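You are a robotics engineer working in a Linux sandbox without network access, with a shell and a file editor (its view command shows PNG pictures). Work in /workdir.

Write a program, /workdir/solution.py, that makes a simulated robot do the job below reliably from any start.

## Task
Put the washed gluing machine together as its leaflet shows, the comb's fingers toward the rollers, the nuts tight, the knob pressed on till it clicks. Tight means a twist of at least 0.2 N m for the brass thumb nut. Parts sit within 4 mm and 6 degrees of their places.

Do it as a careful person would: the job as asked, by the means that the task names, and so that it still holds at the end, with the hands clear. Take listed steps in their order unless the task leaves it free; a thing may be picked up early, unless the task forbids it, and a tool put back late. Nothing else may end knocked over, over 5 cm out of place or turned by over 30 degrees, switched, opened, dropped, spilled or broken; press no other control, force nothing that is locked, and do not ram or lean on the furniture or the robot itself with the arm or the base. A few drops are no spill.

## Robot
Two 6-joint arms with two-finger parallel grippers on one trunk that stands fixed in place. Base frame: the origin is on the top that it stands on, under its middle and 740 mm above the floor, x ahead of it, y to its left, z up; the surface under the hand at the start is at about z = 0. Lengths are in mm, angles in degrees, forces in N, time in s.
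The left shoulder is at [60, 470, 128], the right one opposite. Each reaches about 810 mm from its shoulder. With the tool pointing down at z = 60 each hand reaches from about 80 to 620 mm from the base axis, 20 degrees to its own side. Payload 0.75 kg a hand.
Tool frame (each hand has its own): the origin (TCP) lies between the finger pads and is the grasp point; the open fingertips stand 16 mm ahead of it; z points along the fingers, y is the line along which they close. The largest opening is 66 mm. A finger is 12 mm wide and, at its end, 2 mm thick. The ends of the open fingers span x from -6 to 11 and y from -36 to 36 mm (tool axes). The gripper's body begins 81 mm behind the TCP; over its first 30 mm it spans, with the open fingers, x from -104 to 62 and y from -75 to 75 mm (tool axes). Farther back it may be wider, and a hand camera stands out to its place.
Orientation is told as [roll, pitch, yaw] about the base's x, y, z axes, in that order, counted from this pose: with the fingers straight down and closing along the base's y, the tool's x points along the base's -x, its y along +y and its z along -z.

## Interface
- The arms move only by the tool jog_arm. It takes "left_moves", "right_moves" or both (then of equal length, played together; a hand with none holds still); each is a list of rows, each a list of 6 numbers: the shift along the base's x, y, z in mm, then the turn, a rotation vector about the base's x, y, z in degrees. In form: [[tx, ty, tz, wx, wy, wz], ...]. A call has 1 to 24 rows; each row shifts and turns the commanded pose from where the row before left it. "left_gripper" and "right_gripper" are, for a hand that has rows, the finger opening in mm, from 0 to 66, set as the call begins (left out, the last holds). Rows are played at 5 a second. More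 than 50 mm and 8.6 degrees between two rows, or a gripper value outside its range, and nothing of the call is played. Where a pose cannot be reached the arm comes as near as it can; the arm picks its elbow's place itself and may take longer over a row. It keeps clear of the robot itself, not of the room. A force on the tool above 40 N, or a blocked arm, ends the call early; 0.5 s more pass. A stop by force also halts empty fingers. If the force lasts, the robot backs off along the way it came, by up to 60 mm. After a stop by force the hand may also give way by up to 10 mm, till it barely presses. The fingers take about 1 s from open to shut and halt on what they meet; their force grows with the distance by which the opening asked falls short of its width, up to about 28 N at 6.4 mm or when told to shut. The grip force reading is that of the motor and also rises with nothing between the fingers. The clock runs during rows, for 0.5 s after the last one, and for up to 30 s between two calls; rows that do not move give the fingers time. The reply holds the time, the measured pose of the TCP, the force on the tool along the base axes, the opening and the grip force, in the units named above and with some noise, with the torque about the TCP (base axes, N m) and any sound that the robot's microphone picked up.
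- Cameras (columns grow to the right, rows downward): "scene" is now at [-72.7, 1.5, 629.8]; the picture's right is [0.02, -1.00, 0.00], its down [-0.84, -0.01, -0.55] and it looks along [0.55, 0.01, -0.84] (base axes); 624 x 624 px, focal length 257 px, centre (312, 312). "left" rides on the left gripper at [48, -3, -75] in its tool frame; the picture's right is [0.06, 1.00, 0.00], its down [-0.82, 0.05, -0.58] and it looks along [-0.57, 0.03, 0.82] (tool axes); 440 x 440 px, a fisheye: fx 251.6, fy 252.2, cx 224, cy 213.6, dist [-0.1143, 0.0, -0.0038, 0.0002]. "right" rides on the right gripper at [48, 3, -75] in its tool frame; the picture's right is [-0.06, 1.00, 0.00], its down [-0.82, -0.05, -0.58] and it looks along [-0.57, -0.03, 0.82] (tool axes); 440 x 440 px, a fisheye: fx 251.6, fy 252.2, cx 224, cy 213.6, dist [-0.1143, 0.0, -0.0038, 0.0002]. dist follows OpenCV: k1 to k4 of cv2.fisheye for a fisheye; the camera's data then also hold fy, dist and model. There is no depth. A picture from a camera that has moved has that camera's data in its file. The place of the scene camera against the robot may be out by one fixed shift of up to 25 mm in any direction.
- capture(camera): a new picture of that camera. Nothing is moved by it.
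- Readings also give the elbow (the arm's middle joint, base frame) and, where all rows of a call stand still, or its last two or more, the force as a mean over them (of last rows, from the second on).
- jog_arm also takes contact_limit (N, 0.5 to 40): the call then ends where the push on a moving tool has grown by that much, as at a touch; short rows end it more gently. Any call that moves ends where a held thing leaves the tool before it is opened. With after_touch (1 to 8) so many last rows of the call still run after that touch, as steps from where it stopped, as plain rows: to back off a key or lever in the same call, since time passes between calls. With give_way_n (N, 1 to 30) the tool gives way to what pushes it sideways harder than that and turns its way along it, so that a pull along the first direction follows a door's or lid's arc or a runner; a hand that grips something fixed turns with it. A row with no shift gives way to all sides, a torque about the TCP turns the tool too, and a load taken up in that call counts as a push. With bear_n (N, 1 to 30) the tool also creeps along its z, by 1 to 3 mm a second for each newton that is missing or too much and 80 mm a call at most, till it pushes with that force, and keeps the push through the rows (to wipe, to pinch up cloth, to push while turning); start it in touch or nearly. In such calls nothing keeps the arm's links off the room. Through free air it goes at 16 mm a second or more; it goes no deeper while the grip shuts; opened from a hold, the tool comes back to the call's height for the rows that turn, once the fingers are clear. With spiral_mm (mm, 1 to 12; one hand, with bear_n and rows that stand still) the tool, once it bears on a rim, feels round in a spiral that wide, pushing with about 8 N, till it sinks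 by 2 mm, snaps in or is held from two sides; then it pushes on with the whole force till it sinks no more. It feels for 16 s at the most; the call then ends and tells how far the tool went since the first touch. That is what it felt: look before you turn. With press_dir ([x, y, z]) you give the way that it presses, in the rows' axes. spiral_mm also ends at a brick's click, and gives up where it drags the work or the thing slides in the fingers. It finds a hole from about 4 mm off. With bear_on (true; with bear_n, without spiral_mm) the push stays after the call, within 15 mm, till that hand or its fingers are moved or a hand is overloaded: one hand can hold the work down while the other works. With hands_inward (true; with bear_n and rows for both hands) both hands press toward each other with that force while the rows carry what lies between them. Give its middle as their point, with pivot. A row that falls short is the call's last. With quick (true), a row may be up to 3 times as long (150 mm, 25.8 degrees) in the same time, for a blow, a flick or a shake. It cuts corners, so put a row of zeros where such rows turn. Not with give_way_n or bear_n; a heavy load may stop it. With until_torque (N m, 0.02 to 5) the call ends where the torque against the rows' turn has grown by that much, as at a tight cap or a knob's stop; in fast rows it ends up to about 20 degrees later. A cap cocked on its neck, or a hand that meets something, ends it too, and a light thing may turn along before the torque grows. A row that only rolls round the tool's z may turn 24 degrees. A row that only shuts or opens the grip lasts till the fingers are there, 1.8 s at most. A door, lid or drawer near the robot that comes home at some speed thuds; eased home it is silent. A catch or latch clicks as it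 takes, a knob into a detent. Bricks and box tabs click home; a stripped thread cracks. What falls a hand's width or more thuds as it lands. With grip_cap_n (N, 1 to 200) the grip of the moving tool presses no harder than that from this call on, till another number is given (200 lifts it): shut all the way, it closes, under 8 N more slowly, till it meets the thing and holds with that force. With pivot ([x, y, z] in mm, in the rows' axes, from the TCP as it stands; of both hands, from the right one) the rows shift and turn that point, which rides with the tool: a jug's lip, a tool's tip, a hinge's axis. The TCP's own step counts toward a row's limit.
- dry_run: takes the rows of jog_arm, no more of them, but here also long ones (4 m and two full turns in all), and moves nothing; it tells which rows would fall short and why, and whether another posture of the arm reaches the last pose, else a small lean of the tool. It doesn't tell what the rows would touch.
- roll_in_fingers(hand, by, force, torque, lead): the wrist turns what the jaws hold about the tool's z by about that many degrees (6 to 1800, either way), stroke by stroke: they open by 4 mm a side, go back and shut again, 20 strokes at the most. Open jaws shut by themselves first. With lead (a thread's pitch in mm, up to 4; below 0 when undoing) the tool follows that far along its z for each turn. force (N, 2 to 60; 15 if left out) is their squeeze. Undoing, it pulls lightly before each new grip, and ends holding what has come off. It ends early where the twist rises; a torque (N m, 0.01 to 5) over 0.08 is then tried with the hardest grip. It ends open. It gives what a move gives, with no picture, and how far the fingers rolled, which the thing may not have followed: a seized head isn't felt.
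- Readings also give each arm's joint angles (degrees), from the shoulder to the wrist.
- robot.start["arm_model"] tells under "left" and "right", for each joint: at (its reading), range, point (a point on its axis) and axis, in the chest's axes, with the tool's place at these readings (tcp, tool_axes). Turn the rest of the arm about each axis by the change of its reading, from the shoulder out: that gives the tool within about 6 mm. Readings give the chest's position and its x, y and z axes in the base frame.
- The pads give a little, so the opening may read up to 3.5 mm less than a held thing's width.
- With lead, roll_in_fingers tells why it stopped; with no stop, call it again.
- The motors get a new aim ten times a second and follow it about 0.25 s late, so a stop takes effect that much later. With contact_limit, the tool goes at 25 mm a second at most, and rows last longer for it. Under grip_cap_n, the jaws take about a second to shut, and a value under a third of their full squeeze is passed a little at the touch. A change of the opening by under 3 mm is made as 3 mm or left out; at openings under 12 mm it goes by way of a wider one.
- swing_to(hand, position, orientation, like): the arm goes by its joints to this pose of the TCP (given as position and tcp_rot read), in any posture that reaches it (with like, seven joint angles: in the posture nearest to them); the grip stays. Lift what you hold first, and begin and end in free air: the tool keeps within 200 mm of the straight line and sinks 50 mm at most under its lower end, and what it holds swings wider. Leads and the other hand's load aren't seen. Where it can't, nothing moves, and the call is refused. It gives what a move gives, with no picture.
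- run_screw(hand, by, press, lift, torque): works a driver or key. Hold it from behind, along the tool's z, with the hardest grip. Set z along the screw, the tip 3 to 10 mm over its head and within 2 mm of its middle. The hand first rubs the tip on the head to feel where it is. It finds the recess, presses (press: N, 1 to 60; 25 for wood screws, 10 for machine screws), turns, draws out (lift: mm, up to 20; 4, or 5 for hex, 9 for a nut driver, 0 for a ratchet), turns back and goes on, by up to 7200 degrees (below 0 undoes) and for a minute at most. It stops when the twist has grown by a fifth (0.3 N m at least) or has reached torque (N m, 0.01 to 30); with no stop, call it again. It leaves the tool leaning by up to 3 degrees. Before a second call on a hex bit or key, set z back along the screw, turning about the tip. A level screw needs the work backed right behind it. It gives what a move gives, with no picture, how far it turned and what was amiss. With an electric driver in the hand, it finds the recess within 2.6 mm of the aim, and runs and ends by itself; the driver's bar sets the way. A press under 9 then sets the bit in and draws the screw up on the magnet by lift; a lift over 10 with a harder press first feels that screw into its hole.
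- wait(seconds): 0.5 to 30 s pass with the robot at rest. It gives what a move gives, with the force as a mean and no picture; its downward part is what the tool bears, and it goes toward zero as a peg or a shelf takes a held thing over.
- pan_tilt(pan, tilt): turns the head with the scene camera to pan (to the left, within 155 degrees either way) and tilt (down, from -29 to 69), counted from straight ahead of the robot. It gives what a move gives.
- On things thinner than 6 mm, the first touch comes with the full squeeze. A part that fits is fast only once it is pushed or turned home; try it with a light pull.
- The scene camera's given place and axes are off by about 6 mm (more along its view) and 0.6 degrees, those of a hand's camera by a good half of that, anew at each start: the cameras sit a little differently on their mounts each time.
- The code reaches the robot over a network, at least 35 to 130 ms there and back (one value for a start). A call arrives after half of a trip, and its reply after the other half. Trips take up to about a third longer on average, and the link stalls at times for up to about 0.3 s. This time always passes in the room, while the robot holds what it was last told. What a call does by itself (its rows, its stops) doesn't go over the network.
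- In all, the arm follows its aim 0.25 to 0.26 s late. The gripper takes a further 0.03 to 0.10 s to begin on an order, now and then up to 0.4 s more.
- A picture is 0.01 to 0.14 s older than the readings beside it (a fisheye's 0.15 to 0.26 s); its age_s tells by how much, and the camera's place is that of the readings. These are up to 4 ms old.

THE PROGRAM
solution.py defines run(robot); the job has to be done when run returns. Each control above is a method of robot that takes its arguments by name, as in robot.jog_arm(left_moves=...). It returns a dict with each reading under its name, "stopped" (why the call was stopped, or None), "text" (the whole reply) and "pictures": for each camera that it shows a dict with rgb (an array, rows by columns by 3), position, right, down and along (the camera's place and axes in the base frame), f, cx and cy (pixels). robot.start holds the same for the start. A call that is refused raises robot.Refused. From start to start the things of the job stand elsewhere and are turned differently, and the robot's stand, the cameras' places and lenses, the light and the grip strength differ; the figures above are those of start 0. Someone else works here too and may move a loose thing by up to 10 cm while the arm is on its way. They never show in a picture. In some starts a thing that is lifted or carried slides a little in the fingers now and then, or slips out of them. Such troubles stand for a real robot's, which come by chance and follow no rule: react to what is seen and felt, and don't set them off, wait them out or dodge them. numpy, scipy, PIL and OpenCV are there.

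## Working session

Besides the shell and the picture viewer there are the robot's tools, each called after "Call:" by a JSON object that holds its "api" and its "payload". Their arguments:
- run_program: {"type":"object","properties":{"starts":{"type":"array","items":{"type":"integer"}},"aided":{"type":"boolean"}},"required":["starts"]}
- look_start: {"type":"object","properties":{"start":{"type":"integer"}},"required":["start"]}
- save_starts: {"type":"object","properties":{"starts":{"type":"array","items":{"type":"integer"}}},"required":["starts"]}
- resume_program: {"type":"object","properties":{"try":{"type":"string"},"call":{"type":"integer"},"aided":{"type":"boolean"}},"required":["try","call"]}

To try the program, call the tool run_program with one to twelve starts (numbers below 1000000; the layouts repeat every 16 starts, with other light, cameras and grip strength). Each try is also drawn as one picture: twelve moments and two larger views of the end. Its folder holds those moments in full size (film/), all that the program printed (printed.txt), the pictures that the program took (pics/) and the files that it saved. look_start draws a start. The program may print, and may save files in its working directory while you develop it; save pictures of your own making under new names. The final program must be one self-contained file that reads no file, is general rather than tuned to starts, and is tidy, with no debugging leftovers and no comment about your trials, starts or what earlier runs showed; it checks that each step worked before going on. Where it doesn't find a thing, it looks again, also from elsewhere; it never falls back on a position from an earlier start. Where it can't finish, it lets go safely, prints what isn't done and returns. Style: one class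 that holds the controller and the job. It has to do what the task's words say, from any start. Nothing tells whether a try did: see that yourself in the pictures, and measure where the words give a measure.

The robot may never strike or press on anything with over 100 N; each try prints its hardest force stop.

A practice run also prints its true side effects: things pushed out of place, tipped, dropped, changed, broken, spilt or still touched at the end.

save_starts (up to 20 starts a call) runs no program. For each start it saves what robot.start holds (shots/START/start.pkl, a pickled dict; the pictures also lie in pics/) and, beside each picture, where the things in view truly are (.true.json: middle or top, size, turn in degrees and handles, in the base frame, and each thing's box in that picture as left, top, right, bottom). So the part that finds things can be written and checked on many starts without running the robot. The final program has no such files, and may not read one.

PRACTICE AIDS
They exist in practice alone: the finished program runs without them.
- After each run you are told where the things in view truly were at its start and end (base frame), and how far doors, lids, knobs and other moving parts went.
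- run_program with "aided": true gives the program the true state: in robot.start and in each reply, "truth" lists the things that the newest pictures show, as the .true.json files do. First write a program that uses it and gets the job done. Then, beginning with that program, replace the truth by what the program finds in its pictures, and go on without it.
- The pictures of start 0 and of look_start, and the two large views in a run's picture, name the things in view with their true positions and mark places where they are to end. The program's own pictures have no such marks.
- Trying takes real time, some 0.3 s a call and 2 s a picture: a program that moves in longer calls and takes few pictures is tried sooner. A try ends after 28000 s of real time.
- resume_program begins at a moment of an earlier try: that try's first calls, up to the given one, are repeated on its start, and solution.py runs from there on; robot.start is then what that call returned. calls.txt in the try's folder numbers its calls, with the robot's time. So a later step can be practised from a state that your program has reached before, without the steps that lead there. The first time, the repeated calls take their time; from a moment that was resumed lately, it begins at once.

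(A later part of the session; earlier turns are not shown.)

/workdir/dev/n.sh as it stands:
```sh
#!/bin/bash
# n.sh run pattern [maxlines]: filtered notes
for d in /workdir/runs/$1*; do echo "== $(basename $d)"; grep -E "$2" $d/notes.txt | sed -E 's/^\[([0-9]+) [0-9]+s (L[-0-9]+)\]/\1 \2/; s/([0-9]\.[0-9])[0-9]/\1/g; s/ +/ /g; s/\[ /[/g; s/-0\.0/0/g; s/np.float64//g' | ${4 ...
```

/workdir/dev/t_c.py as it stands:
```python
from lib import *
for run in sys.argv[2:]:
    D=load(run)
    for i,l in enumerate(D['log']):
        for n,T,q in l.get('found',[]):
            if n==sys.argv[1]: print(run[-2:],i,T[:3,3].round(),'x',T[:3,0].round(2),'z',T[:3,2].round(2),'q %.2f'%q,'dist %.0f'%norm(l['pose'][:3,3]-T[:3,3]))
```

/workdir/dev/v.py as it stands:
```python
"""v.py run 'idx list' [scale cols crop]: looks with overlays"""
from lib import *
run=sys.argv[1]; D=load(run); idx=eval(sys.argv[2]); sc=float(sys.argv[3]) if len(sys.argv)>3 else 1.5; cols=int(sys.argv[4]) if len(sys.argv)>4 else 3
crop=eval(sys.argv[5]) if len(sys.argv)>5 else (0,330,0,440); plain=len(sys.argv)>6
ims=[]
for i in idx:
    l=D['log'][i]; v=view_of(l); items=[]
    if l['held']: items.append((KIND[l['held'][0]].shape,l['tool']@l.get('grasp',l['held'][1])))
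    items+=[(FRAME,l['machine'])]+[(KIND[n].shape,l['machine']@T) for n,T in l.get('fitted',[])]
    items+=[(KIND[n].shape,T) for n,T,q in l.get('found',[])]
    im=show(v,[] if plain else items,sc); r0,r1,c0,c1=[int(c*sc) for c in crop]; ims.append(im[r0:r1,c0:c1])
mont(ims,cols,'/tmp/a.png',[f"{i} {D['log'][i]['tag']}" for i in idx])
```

Call:
{"api": "run_program", "payload": {"starts": [48,61,58,51,56,49,50,52]}}

```text
start 48: the program ran to its end; ended at 2013 s after 1118 calls; force stops 2, the hardest at 49 N; side effects: none; picture: runs/037_start48/film.png
truly, at the start (base frame, mm): glue pan middle [482.0, -75.0, 14.0], turned 92.0 degrees; bronze half bearing middle [157.0, 75.0, 8.0], turned 44.0 degrees; white spacer block middle [400.0, -383.0, 21.0], turned -49.0 degrees; bronze half bearing middle [230.0, -333.0, 8.0], turned -56.0 degrees; black cap bar middle [218.0, -255.0, 6.0], turned -24.0 degrees; bronze half bearing middle [410.0, -177.0, 8.0], turned -88.0 degrees; white spacer block middle [217.0, -165.0, 21.0], turned 94.0 degrees; bronze half bearing middle [305.0, -315.0, 8.0], turned -69.0 degrees; black cap bar middle [406.0, -481.0, 6.0], turned 100.0 degrees; brass glue roller middle [231.0, 277.0, 38.0], turned -177.0 degrees; rubber feed roller middle [300.0, 289.0, 28.0], turned -177.0 degrees; steel metering roller middle [360.0, 293.0, 27.0], turned -177.0 degrees; pick-off comb middle [468.0, 248.0, 22.0], turned 113.0 degrees; brass thumb nut middle [271.0, -396.0, 7.0], turned 132.0 degrees; brass thumb nut middle [392.0, 48.0, 7.0], turned 55.0 degrees; brass thumb nut middle [155.0, -25.0, 7.0], turned -167.0 degrees
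truly, at the end (base frame, mm): glue pan middle [300.0, -1.0, 22.0], turned 90.0 degrees; bronze half bearing middle [300.0, 100.0, 44.0], turned 90.0 degrees; white spacer block middle [300.0, 100.0, 73.0], turned 90.0 degrees; bronze half bearing middle [300.0, 100.0, 102.0], turned 90.0 degrees; black cap bar middle [300.0, -100.0, 117.0], turned -90.0 degrees; white spacer block middle [300.0, -100.0, 73.0], turned 90.0 degrees; bronze half bearing middle [300.0, -100.0, 102.0], turned -90.0 degrees; black cap bar middle [300.0, 100.0, 117.0], turned -89.0 degrees; brass glue roller middle [300.0, -6.0, 52.0], turned 180.0 degrees; rubber feed roller middle [300.0, 1.0, 94.0], turned 180.0 degrees; steel metering roller middle [342.0, -1.0, 52.0], turned 180.0 degrees; pick-off comb middle [263.0, 0.0, 67.0], turned -90.0 degrees; brass thumb nut middle [275.0, -100.0, 130.0], turned 169.0 degrees; brass thumb nut middle [275.0, 100.0, 130.0], turned 5.0 degrees; brass thumb nut middle [325.0, 100.0, 130.0], turned 177.0 degrees; brass thumb nut middle [325.0, -100.0, 130.0], turned -104.0 degrees
[54 166s cpu66] pan:0 comb:2 [301.00  -6.00]
Setback: no pan is seen within reach.
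Setback: the pan does not lie where it was seen.
Setback: the comb does not lie where it was seen.
Setback: the left arm was halted: stopped in row 4 (left hand): the force on the tool passed its limit at 44 N (the readings are from after the stop); the commanded pose is now the measured one.
Setback: the comb slipped out of the left hand.
Setback: the left arm was halted: stopped in row 4 (left hand): the force on the tool passed its limit at 49 N (the readings are from after the stop); the commanded pose is now the measured one.
[1118 2013s cpu224] undone [] wall 2002 MB 351

start 61: the program ran to its end; ended at 466 s after 210 calls; force stops 0; side effects: none; picture: runs/037_start61/film.png
truly, at the start (base frame, mm): 
truly, at the end (base frame, mm): 
[56 170s cpu69] comb:2 spac:3 [296.00  -3.00]
Setback: the bearing does not lie where it was seen.
Setback: the bearing slipped out of the right hand.
Setback: the comb does not lie where it was seen.
Setback: no comb is seen within reach.
Setback: no comb is seen within reach.
Setback: no comb is seen within reach.
Setback: no comb is seen within reach.
Setback: no comb is seen within reach.
[210 466s cpu117] undone [4, 5, 6, 7, 8, 9, 10, 11, 12, 13, 14, 15, 16, 17] wall 526 MB 317

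start 58: the program ran to its end; ended at 708 s after 322 calls; force stops 0; side effects: none; picture: runs/037_start58/film.png
truly, at the start (base frame, mm): 
truly, at the end (base frame, mm): 
[57 178s cpu74] complete [ 298.00 -147.00]
Setback: the comb has swung round in the fingers.
Setback: the comb has swung round in the fingers.
Setback: the comb does not lie where it was seen.
Setback: the comb has swung round in the fingers.
Setback: the fingers did not close on the comb.
Setback: no comb is seen within reach.
[322 708s cpu161] undone [4, 5, 6, 7, 8, 9, 10, 11, 12, 13, 14, 15, 16, 17] wall 735 MB 321

start 51: the program ran to its end; ended at 1939 s after 1019 calls; force stops 0; side effects: none; picture: runs/037_start51/film.png
truly, at the start (base frame, mm): 
truly, at the end (base frame, mm): glue pan middle [300.0, -50.0, 22.0], turned -90.0 degrees; white spacer block middle [300.0, 50.0, 73.0], turned 90.0 degrees; bronze half bearing middle [300.0, 50.0, 102.0], turned -90.0 degrees; black cap bar middle [300.0, -151.0, 117.0], turned -90.0 degrees; bronze half bearing middle [300.0, 50.0, 44.0], turned 90.0 degrees; white spacer block middle [300.0, -150.0, 73.0], turned -90.0 degrees; bronze half bearing middle [300.0, -150.0, 102.0], turned -90.0 degrees; black cap bar middle [301.0, 50.0, 117.0], turned 89.0 degrees; brass glue roller middle [300.0, -57.0, 52.0], turned 0.0 degrees; rubber feed roller middle [301.0, -51.0, 94.0], turned -180.0 degrees; steel metering roller middle [342.0, -51.0, 52.0], turned -180.0 degrees; pick-off comb middle [263.0, -50.0, 67.0], turned -90.0 degrees; brass thumb nut middle [275.0, -150.0, 130.0], turned -67.0 degrees; brass thumb nut middle [325.0, 50.0, 130.0], turned 93.0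 degrees; brass thumb nut middle [325.0, -150.0, 130.0], turned -175.0 degrees; brass thumb nut middle [275.0, 50.0, 130.0], turned 13.0 degrees
[53 178s cpu71] comb:2 [297.00 -46.00]
Setback: the steel roller slipped out of the left hand.
Setback: the cap bar does not lie where it was seen.
Setback: the cap bar slipped out of the right hand.
[1019 1939s cpu182] undone [] wall 1867 MB 327

start 56: the program ran to its end; ended at 877 s after 425 calls; force stops 0; side effects: none; picture: runs/037_start56/film.png
truly, at the start (base frame, mm): 
truly, at the end (base frame, mm): glue pan middle [200.0, -1.0, 22.0], turned -90.0 degrees; bronze half bearing middle [200.0, 100.0, 44.0], turned 90.0 degrees; white spacer block middle [200.0, 100.0, 73.0], turned -90.0 degrees; bronze half bearing middle [40.0, -272.0, 8.0], turned -84.0 degrees; black cap bar middle [363.0, -106.0, 6.0], turned -57.0 degrees; bronze half bearing middle [200.0, -100.0, 44.0], turned 90.0 degrees; white spacer block middle [200.0, -100.0, 73.0], turned 90.0 degrees; bronze half bearing middle [133.0, -279.0, 8.0], turned -118.0 degrees; black cap bar middle [215.0, -290.0, 6.0], turned -148.0 degrees; brass glue roller middle [200.0, -9.0, 52.0], turned -180.0 degrees; rubber feed roller middle [200.0, -1.0, 94.0], turned -180.0 degrees; steel metering roller middle [242.0, -1.0, 52.0], turned -180.0 degrees; pick-off comb middle [162.0, 0.0, 67.0], turned -90.0 degrees; brass thumb nut middle [386.0, -352.0, 7.0], turned -29.0 degrees; brass thumb nut middle [469.0, -255.0, 7.0], turned -131.0 degrees; brass thumb nut middle [330.0, -333.0, 7.0], turned -125.0 degrees
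[59 193s cpu81] complete [200.00   2.00]
Setback: the bearing does not lie where it was seen.
Setback: the bearing does not lie where it was seen.
Setback: no free way for the right arm.
Setback: the right arm was halted: stopped in row 5 (right hand): the arm was blocked (upper arm on something outside); the commanded pose is now the measured one.
Setback: the right arm was halted: stopped in row 7 (right hand): the arm was blocked (upper arm on something outside); the commanded pose is now the measured one.
Setback: no free way for the right arm.
Setback: the right arm was halted: stopped in row 7 (right hand): the arm was blocked (upper arm on something outside); the commanded pose is now the measured one.
Setback: the right arm was halted: stopped in row 6 (right hand): the arm was blocked (upper arm on something outside); the commanded pose is now the measured one.
[425 877s cpu252] undone [9, 10, 11, 12, 13, 14, 15, 16, 17] wall 1055 MB 372

start 49: the program ran to its end; ended at 2058 s after 1099 calls; force stops 0; side effects: none; picture: runs/037_start49/film.png
truly, at the start (base frame, mm): glue pan middle [438.0, 63.0, 14.0], turned -90.0 degrees; bronze half bearing middle [106.0, 15.0, 8.0], turned 160.0 degrees; white spacer block middle [316.0, 163.0, 21.0], turned 177.0 degrees; bronze half bearing middle [247.0, -305.0, 8.0], turned -53.0 degrees; black cap bar middle [544.0, -462.0, 6.0], turned -86.0 degrees; bronze half bearing middle [270.0, -193.0, 8.0], turned 127.0 degrees; white spacer block middle [557.0, -340.0, 21.0], turned -103.0 degrees; bronze half bearing middle [120.0, -301.0, 8.0], turned -125.0 degrees; black cap bar middle [459.0, -115.0, 6.0], turned 178.0 degrees; brass glue roller middle [261.0, 382.0, 38.0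], turned 159.0 degrees; rubber feed roller middle [328.0, 365.0, 28.0], turned 159.0 degrees; steel metering roller middle [384.0, 343.0, 27.0], turned 159.0 degrees; pick-off comb middle [518.0, 360.0, 11.0], turned -91.0 degrees; brass thumb nut middle [268.0, -410.0, 7.0], turned -132.0 degrees; brass thumb nut middle [197.0, -234.0, 7.0], turned -72.0 degrees; brass thumb nut middle [439.0, -339.0, 7.0], turned -89.0 degrees
truly, at the end (base frame, mm): glue pan middle [300.0, 0.0, 22.0], turned -90.0 degrees; bronze half bearing middle [300.0, 100.0, 44.0], turned 90.0 degrees; white spacer block middle [300.0, 100.0, 73.0], turned -90.0 degrees; bronze half bearing middle [300.0, 100.0, 102.0], turned 90.0 degrees; black cap bar middle [299.0, 100.0, 117.0], turned 90.0 degrees; white spacer block middle [300.0, -100.0, 73.0], turned -90.0 degrees; bronze half bearing middle [300.0, -100.0, 102.0], turned 90.0 degrees; black cap bar middle [300.0, -99.0, 117.0], turned 90.0 degrees; brass glue roller middle [300.0, -6.0, 52.0], turned 0.0 degrees; rubber feed roller middle [300.0, -1.0, 94.0], turned 180.0 degrees; steel metering roller middle [342.0, 1.0, 52.0], turned 0.0 degrees; pick-off comb middle [262.0, 0.0, 67.0], turned -90.0 degrees; brass thumb nut middle [275.0, -100.0, 130.0], turned -65.0 degrees; brass thumb nut middle [275.0, 100.0, 130.0], turned -75.0 degrees; brass thumb nut middle [325.0, -100.0, 130.0], turned -52.0 degrees; brass thumb nut middle [325.0, 100.0, 130.0], turned 58.0 degrees
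[57 178s cpu73] comb:2 [297.00   2.00]
Setback: the bearing does not lie where it was seen.
[1099 2058s cpu222] undone [] wall 2018 MB 344

start 50: the program ran to its end; ended at 1796 s after 1027 calls; force stops 0; side effects: none; picture: runs/037_start50/film.png
truly, at the start (base frame, mm): glue pan middle [457.0, 92.0, 14.0], turned 105.0 degrees; white spacer block middle [178.0, -293.0, 21.0], turned -155.0 degrees; bronze half bearing middle [252.0, -332.0, 8.0], turned -99.0 degrees; black cap bar middle [154.0, -103.0, 6.0], turned 86.0 degrees; bronze half bearing middle [443.0, -228.0, 8.0], turned -81.0 degrees; white spacer block middle [539.0, -347.0, 21.0], turned 129.0 degrees; bronze half bearing middle [377.0, -417.0, 8.0], turned -58.0 degrees; black cap bar middle [321.0, -306.0, 6.0], turned 12.0 degrees; brass glue roller middle [159.0, 244.0, 38.0], turned 174.0 degrees; rubber feed roller middle [229.0, 245.0, 28.0], turned 174.0 degrees; steel metering roller middle [289.0, 239.0, 27.0], turned 174.0 degrees; pick-off comb middle [346.0, 214.0, 24.0], turned 78.0 degrees; brass thumb nut middle [390.0, -273.0, 7.0], turned 144.0 degrees; brass thumb nut middle [68.0, -261.0, 7.0], turned -24.0 degrees; brass thumb nut middle [173.0, -192.0, 7.0], turned -152.0 degrees; brass thumb nut middle [386.0, -328.0, 7.0], turned -93.0 degrees
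truly, at the end (base frame, mm): glue pan middle [301.0, -50.0, 22.0], turned 90.0 degrees; bronze half bearing middle [300.0, 50.0, 44.0], turned -90.0 degrees; white spacer block middle [300.0, 50.0, 73.0], turned -90.0 degrees; bronze half bearing middle [300.0, -150.0, 102.0], turned -90.0 degrees; black cap bar middle [299.0, 50.0, 117.0], turned -90.0 degrees; white spacer block middle [300.0, -150.0, 73.0], turned -90.0 degrees; bronze half bearing middle [300.0, 50.0, 102.0], turned 90.0 degrees; black cap bar middle [299.0, -150.0, 117.0], turned -90.0 degrees; brass glue roller middle [300.0, -57.0, 52.0], turned -180.0 degrees; rubber feed roller middle [300.0, -50.0, 94.0], turned -180.0 degrees; steel metering roller middle [342.0, -51.0, 52.0], turned 0.0 degrees; pick-off comb middle [262.0, -50.0, 67.0], turned -90.0 degrees; brass thumb nut middle [275.0, -150.0, 130.0], turned 159.0 degrees; brass thumb nut middle [275.0, 50.0, 130.0], turned -26.0 degrees; brass thumb nut middle [325.0, 50.0, 130.0], turned -154.0 degrees; brass thumb nut middle [325.0, -150.0, 130.0], turned -62.0 degrees
[57 182s cpu71] complete [303.00 -48.00]
Setback: the steel roller does not lie where it was seen.
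[1027 1796s cpu175] undone [] wall 1791 MB 362

start 52: the program ran to its end; ended at 1808 s after 1039 calls; force stops 0; side effects: none; picture: runs/037_start52/film.png
truly, at the start (base frame, mm): glue pan middle [451.0, -44.0, 14.0], turned 95.0 degrees; bronze half bearing middle [167.0, -90.0, 8.0], turned -143.0 degrees; white spacer block middle [312.0, -285.0, 21.0], turned 158.0 degrees; bronze half bearing middle [119.0, -324.0, 8.0], turned -130.0 degrees; black cap bar middle [445.0, -175.0, 6.0], turned -67.0 degrees; bronze half bearing middle [164.0, -226.0, 8.0], turned -60.0 degrees; white spacer block middle [254.0, -517.0, 21.0], turned -1.0 degrees; bronze half bearing middle [278.0, -350.0, 8.0], turned -125.0 degrees; black cap bar middle [476.0, -349.0, 6.0], turned 105.0 degrees; brass glue roller middle [159.0, 262.0, 38.0], turned 178.0 degrees; rubber feed roller middle [228.0, 267.0, 28.0], turned 178.0 degrees; steel metering roller middle [288.0, 264.0, 27.0], turned 178.0 degrees; pick-off comb middle [498.0, 275.0, 11.0], turned 89.0 degrees; brass thumb nut middle [378.0, -384.0, 7.0], turned -1.0 degrees; brass thumb nut middle [208.0, -543.0, 7.0], turned -2.0 degrees; brass thumb nut middle [333.0, -384.0, 7.0], turned -77.0 degrees
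truly, at the end (base frame, mm): glue pan middle [301.0, -49.0, 22.0], turned 90.0 degrees; bronze half bearing middle [300.0, 50.0, 44.0], turned -90.0 degrees; white spacer block middle [300.0, -150.0, 73.0], turned 90.0 degrees; bronze half bearing middle [300.0, -150.0, 102.0], turned 90.0 degrees; black cap bar middle [299.0, -150.0, 117.0], turned 90.0 degrees; white spacer block middle [300.0, 50.0, 73.0], turned 90.0 degrees; bronze half bearing middle [300.0, 50.0, 102.0], turned 90.0 degrees; black cap bar middle [300.0, 50.0, 117.0], turned 90.0 degrees; brass glue roller middle [300.0, -56.0, 52.0], turned 0.0 degrees; rubber feed roller middle [300.0, -49.0, 94.0], turned 0.0 degrees; steel metering roller middle [342.0, -51.0, 52.0], turned 180.0 degrees; pick-off comb middle [263.0, -51.0, 67.0], turned -90.0 degrees; brass thumb nut middle [275.0, 50.0, 130.0], turned 63.0 degrees; brass thumb nut middle [325.0, -150.0, 130.0], turned 75.0 degrees; brass thumb nut middle [325.0, 50.0, 130.0], turned 6.0 degrees; brass thumb nut middle [275.0, -150.0, 130.0], turned -75.0 degrees
[57 172s cpu70] complete [300.00 -51.00]
Setback: the nut has swung round in the fingers.
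[1039 1808s cpu185] undone [] wall 1816 MB 371
```

View /workdir/runs/037_start50/film.png

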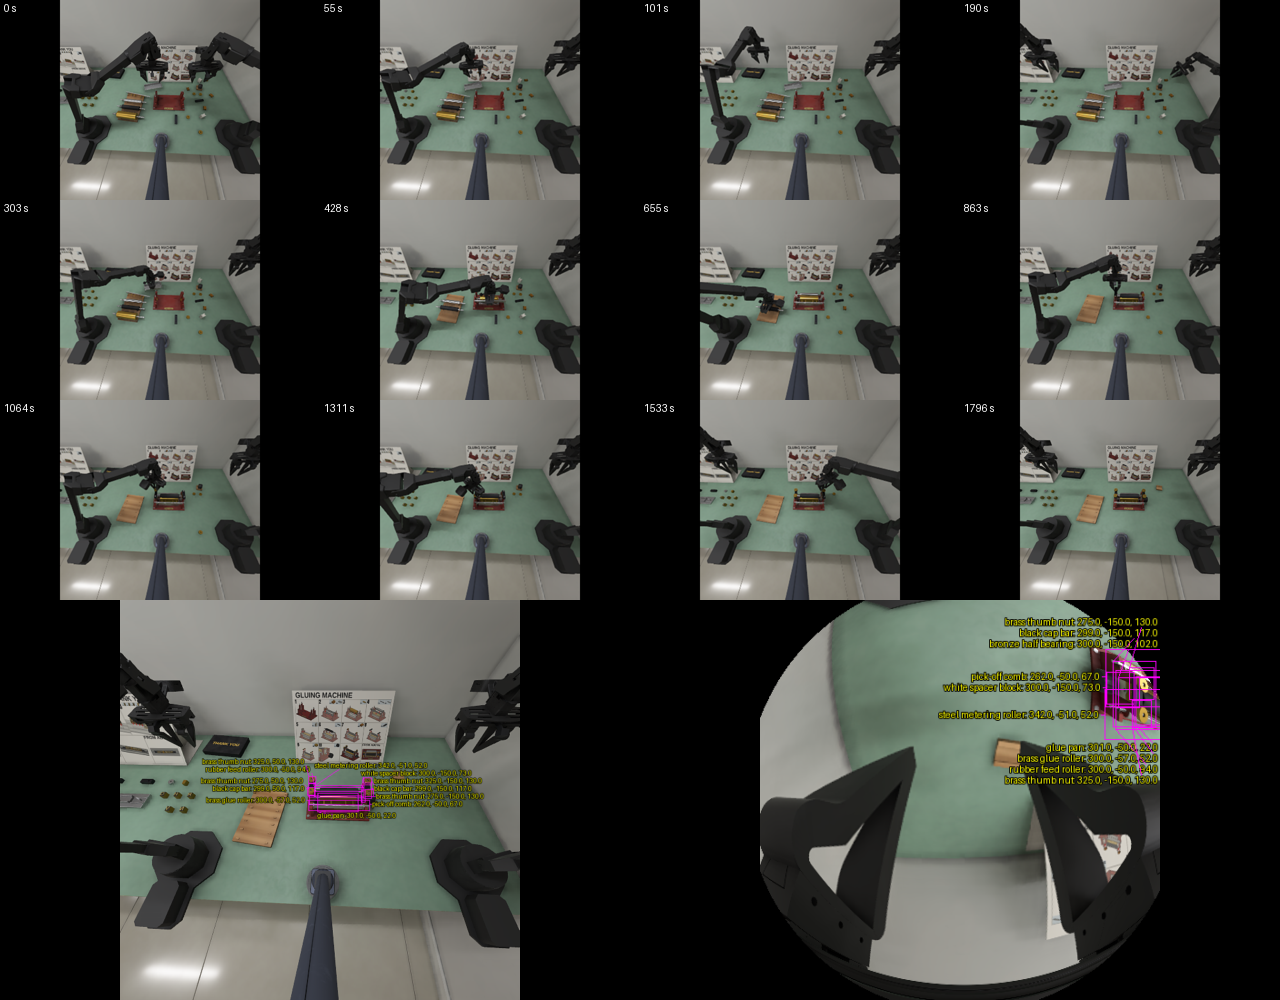

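```bash
cd /workdir; dev/n.sh 037_start61 "." 1000 | sed -n '/DONE 4 /,$p' | cut -c1-190 | head -24;  dev/n.sh 037_start58 "." 1000 | sed -n '/DONE 4 /,$p' | cut -c1-190 | grep -v line_up | head -70
```

```text
178 L60 DONE 4 call 178 wall 459
178 L60 ===== 4 comb
178 L60 PLAN comb left 6.9 True [472.7 387.5 20.7] tool z [-0.3 0.0 -0.9] x [0.2 0.9 0]
181 L61 scan [array([-0.4, -0.1, -6.6, -9.9, -39.6, 1.8])]
181 L61 refit 0.5 [0 0 0 -0.7 0.1 0.2]
184 L61 line_up 2 [-0.2 0.5 -0.5] [0.0 0.1 -0.1]
185 L62 refit 0.2 [0.2 -0.2 0.2 2.1 12.9 -1.2]
185 L62 SETBACK the comb does not lie where it was seen do:1883 fetch:1562 take:1491 grab:1457 refit:1438
187 L62 ===== 4 comb
187 L62 SETBACK no comb is seen within reach do:1883 fetch:1560 choose:1550
192 L63 ===== 4 comb
192 L63 SETBACK no comb is seen within reach do:1883 fetch:1560 choose:1550
196 L64 ===== 4 comb
196 L64 SETBACK no comb is seen within reach do:1883 fetch:1560 choose:1550
200 L65 ===== 4 comb
200 L65 SETBACK no comb is seen within reach do:1883 fetch:1560 choose:1550
207 L67 ===== 4 comb
207 L67 SETBACK no comb is seen within reach do:1883 fetch:1560 choose:1550
160 L56 DONE 4 call 160 wall 456
160 L56 ===== 4 comb
160 L56 PLAN comb left 15.5 True [396.9 238.6 12.5] tool z [0.1 -0.4 -0.9] x [-0.3 0.8 -0.4]
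163 L57 scan []
163 L57 refit 0.6 [0.0 -1.1 0.2 -0.8 0.2 -0.3]
166 L58 refit 0.5 [0 -1.4 -0.3 -1.5 2.6 0.2]
169 L59 refit 0.5 [0.2 -0.8 -0.7 -0.9 0.5 -0.1]
170 L59 miss [-1.0 0.7 -0.2 0.3 0.9 0.2]
171 L59 gap 5.2 32.6
173 L60 hold 0.5 273 [1.7 0.7 -0.7 -2.8 -0.9 1.3] frame 0.7 28
176 L61 hold 0.5 270 [0.2 0.0 -1.4 0.4 0.6 0] frame 0.7 296
178 L62 hold 0.6 230 [0.3 -0.6 -0.3 3.0 2.7 -0.9] frame 0.8 157
185 L63 hold 0.5 188 [3.4 -0.1 -6.4 0.8 10.6 -0.1] frame 0.8 129
185 L63 PECK False [0.0 0.0 0.0] [0.6 6.8 15.8 10.1 0.1 -0.9] short 17.6 [-0.1, 12.1, 7.0]
186 L63 SETBACK the comb has swung round in the fingers do:1883 mount:1656 put_in:1646 insert:1626 peck:1597 check_hold:1583
188 L64 hold 0.6 184 [5.9 0 -3.7 -0.7 0.0 -1.2] frame 0.8 178
191 L65 hold 0.5 200 [-0.8 0.0 0 0 -1.8 0.3] frame 0.7 189
193 L65 set [0.3 -2.2 -1.2 -0.5 -0.2 -0.4]
197 L66 ===== 4 comb
197 L66 PLAN comb left 15.7 True [386.0 257.2 12.0] tool z [0.1 -0.4 -0.8] x [-0.3 0.8 -0.4]
199 L67 scan [array([10.3, -22.7, 2.7, 1.5, 1.2, 0.5])]
199 L67 refit 0.5 [0 -0.7 0.6 0.7 0.9 0.5]
202 L68 refit 0.5 [-1.3 3.0 2.1 1.3 -0.7 -0.1]
204 L69 refit 0.5 [-1.4 2.5 2.2 1.4 -0.1 0.2]
206 L70 refit 0.5 [0 0.3 -0.3 -0.2 0.0 -0.1]
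207 L70 miss [-0.7 -0.8 -0.5 0.2 -2.4 0.3]
208 L70 gap 5.2 33.2
210 L71 hold 0.4 271 [-2.4 0.2 3.1 -2.2 -3.0 0.8] frame 0.7 4
213 L72 hold 0.5 294 [4.5 -0.7 -6.6 3.1 -12.2 -0.8] frame 0.7 363
213 L72 SETBACK the comb has swung round in the fingers do:1883 mount:1654 approach:1591 check_hold:1583
215 L73 hold 0.4 358 [-0.9 1.0 4.3 -2.9 -5.7 0.3] frame 0.7 475
218 L74 hold 0.3 300 [-1.1 -0.3 1.7 1.3 -2.9 -0.2] frame 0.0 0
220 L74 set [-0.2 -1.5 2.8 0.0 -0.6 0.1]
224 L75 ===== 4 comb
224 L75 PLAN comb left 14.0 True [396.4 234.5 14.7] tool z [0.1 -0.3 -0.9] x [0.3 -0.8 0.4]
227 L76 scan []
227 L76 refit 0.0 [0.3 0.1 -1.1 0.6 -1.5 -0.6]
227 L76 SETBACK the comb does not lie where it was seen do:1883 fetch:1562 take:1491 refit:1438
229 L76 ===== 4 comb
229 L76 PLAN comb left 14.8 True [449.7 408.4 11.0] tool z [0 -0.4 -0.8] x [0 0.8 -0.4]
232 L77 scan []
232 L77 refit 0.4 [-0.7 3.1 4.7 2.4 -0.5 0.6]
236 L78 refit 0.5 [0.1 -0.1 0.1 -2.8 -1.5 -0.3]
237 L78 miss [-2.0 1.9 -0.7 -0.1 3.1 -0.3]
238 L78 gap 5.2 33.1
240 L79 hold 0.4 274 [-0.6 0.3 2.3 -2.3 -4.7 1.0] frame 0.0 0
243 L80 hold 0.5 298 [0.0 -0.8 -6.7 3.2 -9.7 -0.9] frame 0.7 280
243 L80 SETBACK the comb has swung round in the fingers do:1883 mount:1654 approach:1591 check_hold:1583
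245 L81 hold 0.3 280 [-0.8 0.1 1.0 -0.7 -2.5 -0.3] frame 0.7 496
248 L82 hold 0.2 314 [0.0 0.0 0.0 0.0 0.0 0.0] frame 0.0 0
250 L82 set [1.7 -3.2 2.5 -0.5 -0.7 -0.4]
254 L83 ===== 4 comb
254 L83 PLAN comb left 53.7 False [450.9 408.1 15.9] tool z [0.0 0 -1.0] x [-1.0 0 0.0]
256 L84 scan []
256 L84 refit 0.5 [0 -1.0 1.1 -0.6 -11.8 0.0]
261 L85 refit 0.5 [1.4 -0.2 -3.2 -1.0 -4.0 -0.3]
262 L85 miss [-0.7 -0.9 -1.3 -0.9 -0.6 -0.8]
263 L85 gap 32.2 33.0
263 L85 SETBACK the fingers did not close on the comb do:1883 fetch:1562 take:1491 grab:1470
319 L111 ===== 4 comb
319 L111 SETBACK no comb is seen within reach do:1883 fetch:1560 choose:1550
```

```bash
cd /workdir/dev; python v.py 037_start58 "[57,60,62,63,64,71,72,77,79]" 1.45 3 "(0,440,0,440)"; cp /tmp/a.png /tmp/b.png; python v.py 037_start61 "[61,62,63]" 1.45 3 "(0,440,0,440)"; python t_c.py comb 037_start61 | cut -c1-150
```

```text
61 9 [537.00 -62.00  25.00] x [ 0.49 -0.04 -0.87] z [-0.87  0.00 -0.49] q 1.13 dist 350
61 11 [473.00 388.00  20.00] x [ 0.73 -0.20 -0.65] z [ 0.64 -0.10  0.76] q 1.35 dist 264
61 13 [539.00 -14.00  19.00] x [ 0.64 -0.00 -0.77] z [ 0.77 -0.00  0.64] q 1.03 dist 356
61 14 [476.00 387.00  13.00] x [ 0.82 -0.17 -0.56] z [ 0.55 -0.10  0.83] q 1.58 dist 343
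61 16 [473.00 388.00  21.00] x [ 0.73 -0.20 -0.65] z [ 0.64 -0.11  0.76] q 1.45 dist 251
61 22 [535.00 -71.00  22.00] x [ 0.59 -0.03 -0.81] z [-0.81  0.00 -0.59] q 1.13 dist 342
61 25 [539.00 -57.00  17.00] x [ 0.71  0.04 -0.71] z [ 0.71 -0.00  0.71] q 1.18 dist 372
61 61 [472.00 387.00  14.00] x [ 0.97 -0.23  0.00] z [0.01 0.06 1.00] q 1.40 dist 156
61 63 [ 535.00 -104.00   15.00] x [ 0.72  0.01 -0.70] z [ 0.70 -0.02  0.72] q 1.14 dist 232
61 64 [ 538.00 -107.00   14.00] x [ 0.94  0.04 -0.33] z [ 0.33 -0.02  0.94] q 1.01 dist 252
61 65 [534.00  62.00  20.00] x [ 0.67 -0.01 -0.74] z [-0.74  0.00 -0.67] q 1.06 dist 342
61 67 [540.00  94.00  18.00] x [ 0.64 -0.02 -0.77] z [-0.77  0.01 -0.64] q 1.04 dist 300
61 67 [382.00 313.00  20.00] x [-0.32 -0.04  0.95] z [0.94 0.09 0.32] q 1.05 dist 272
```

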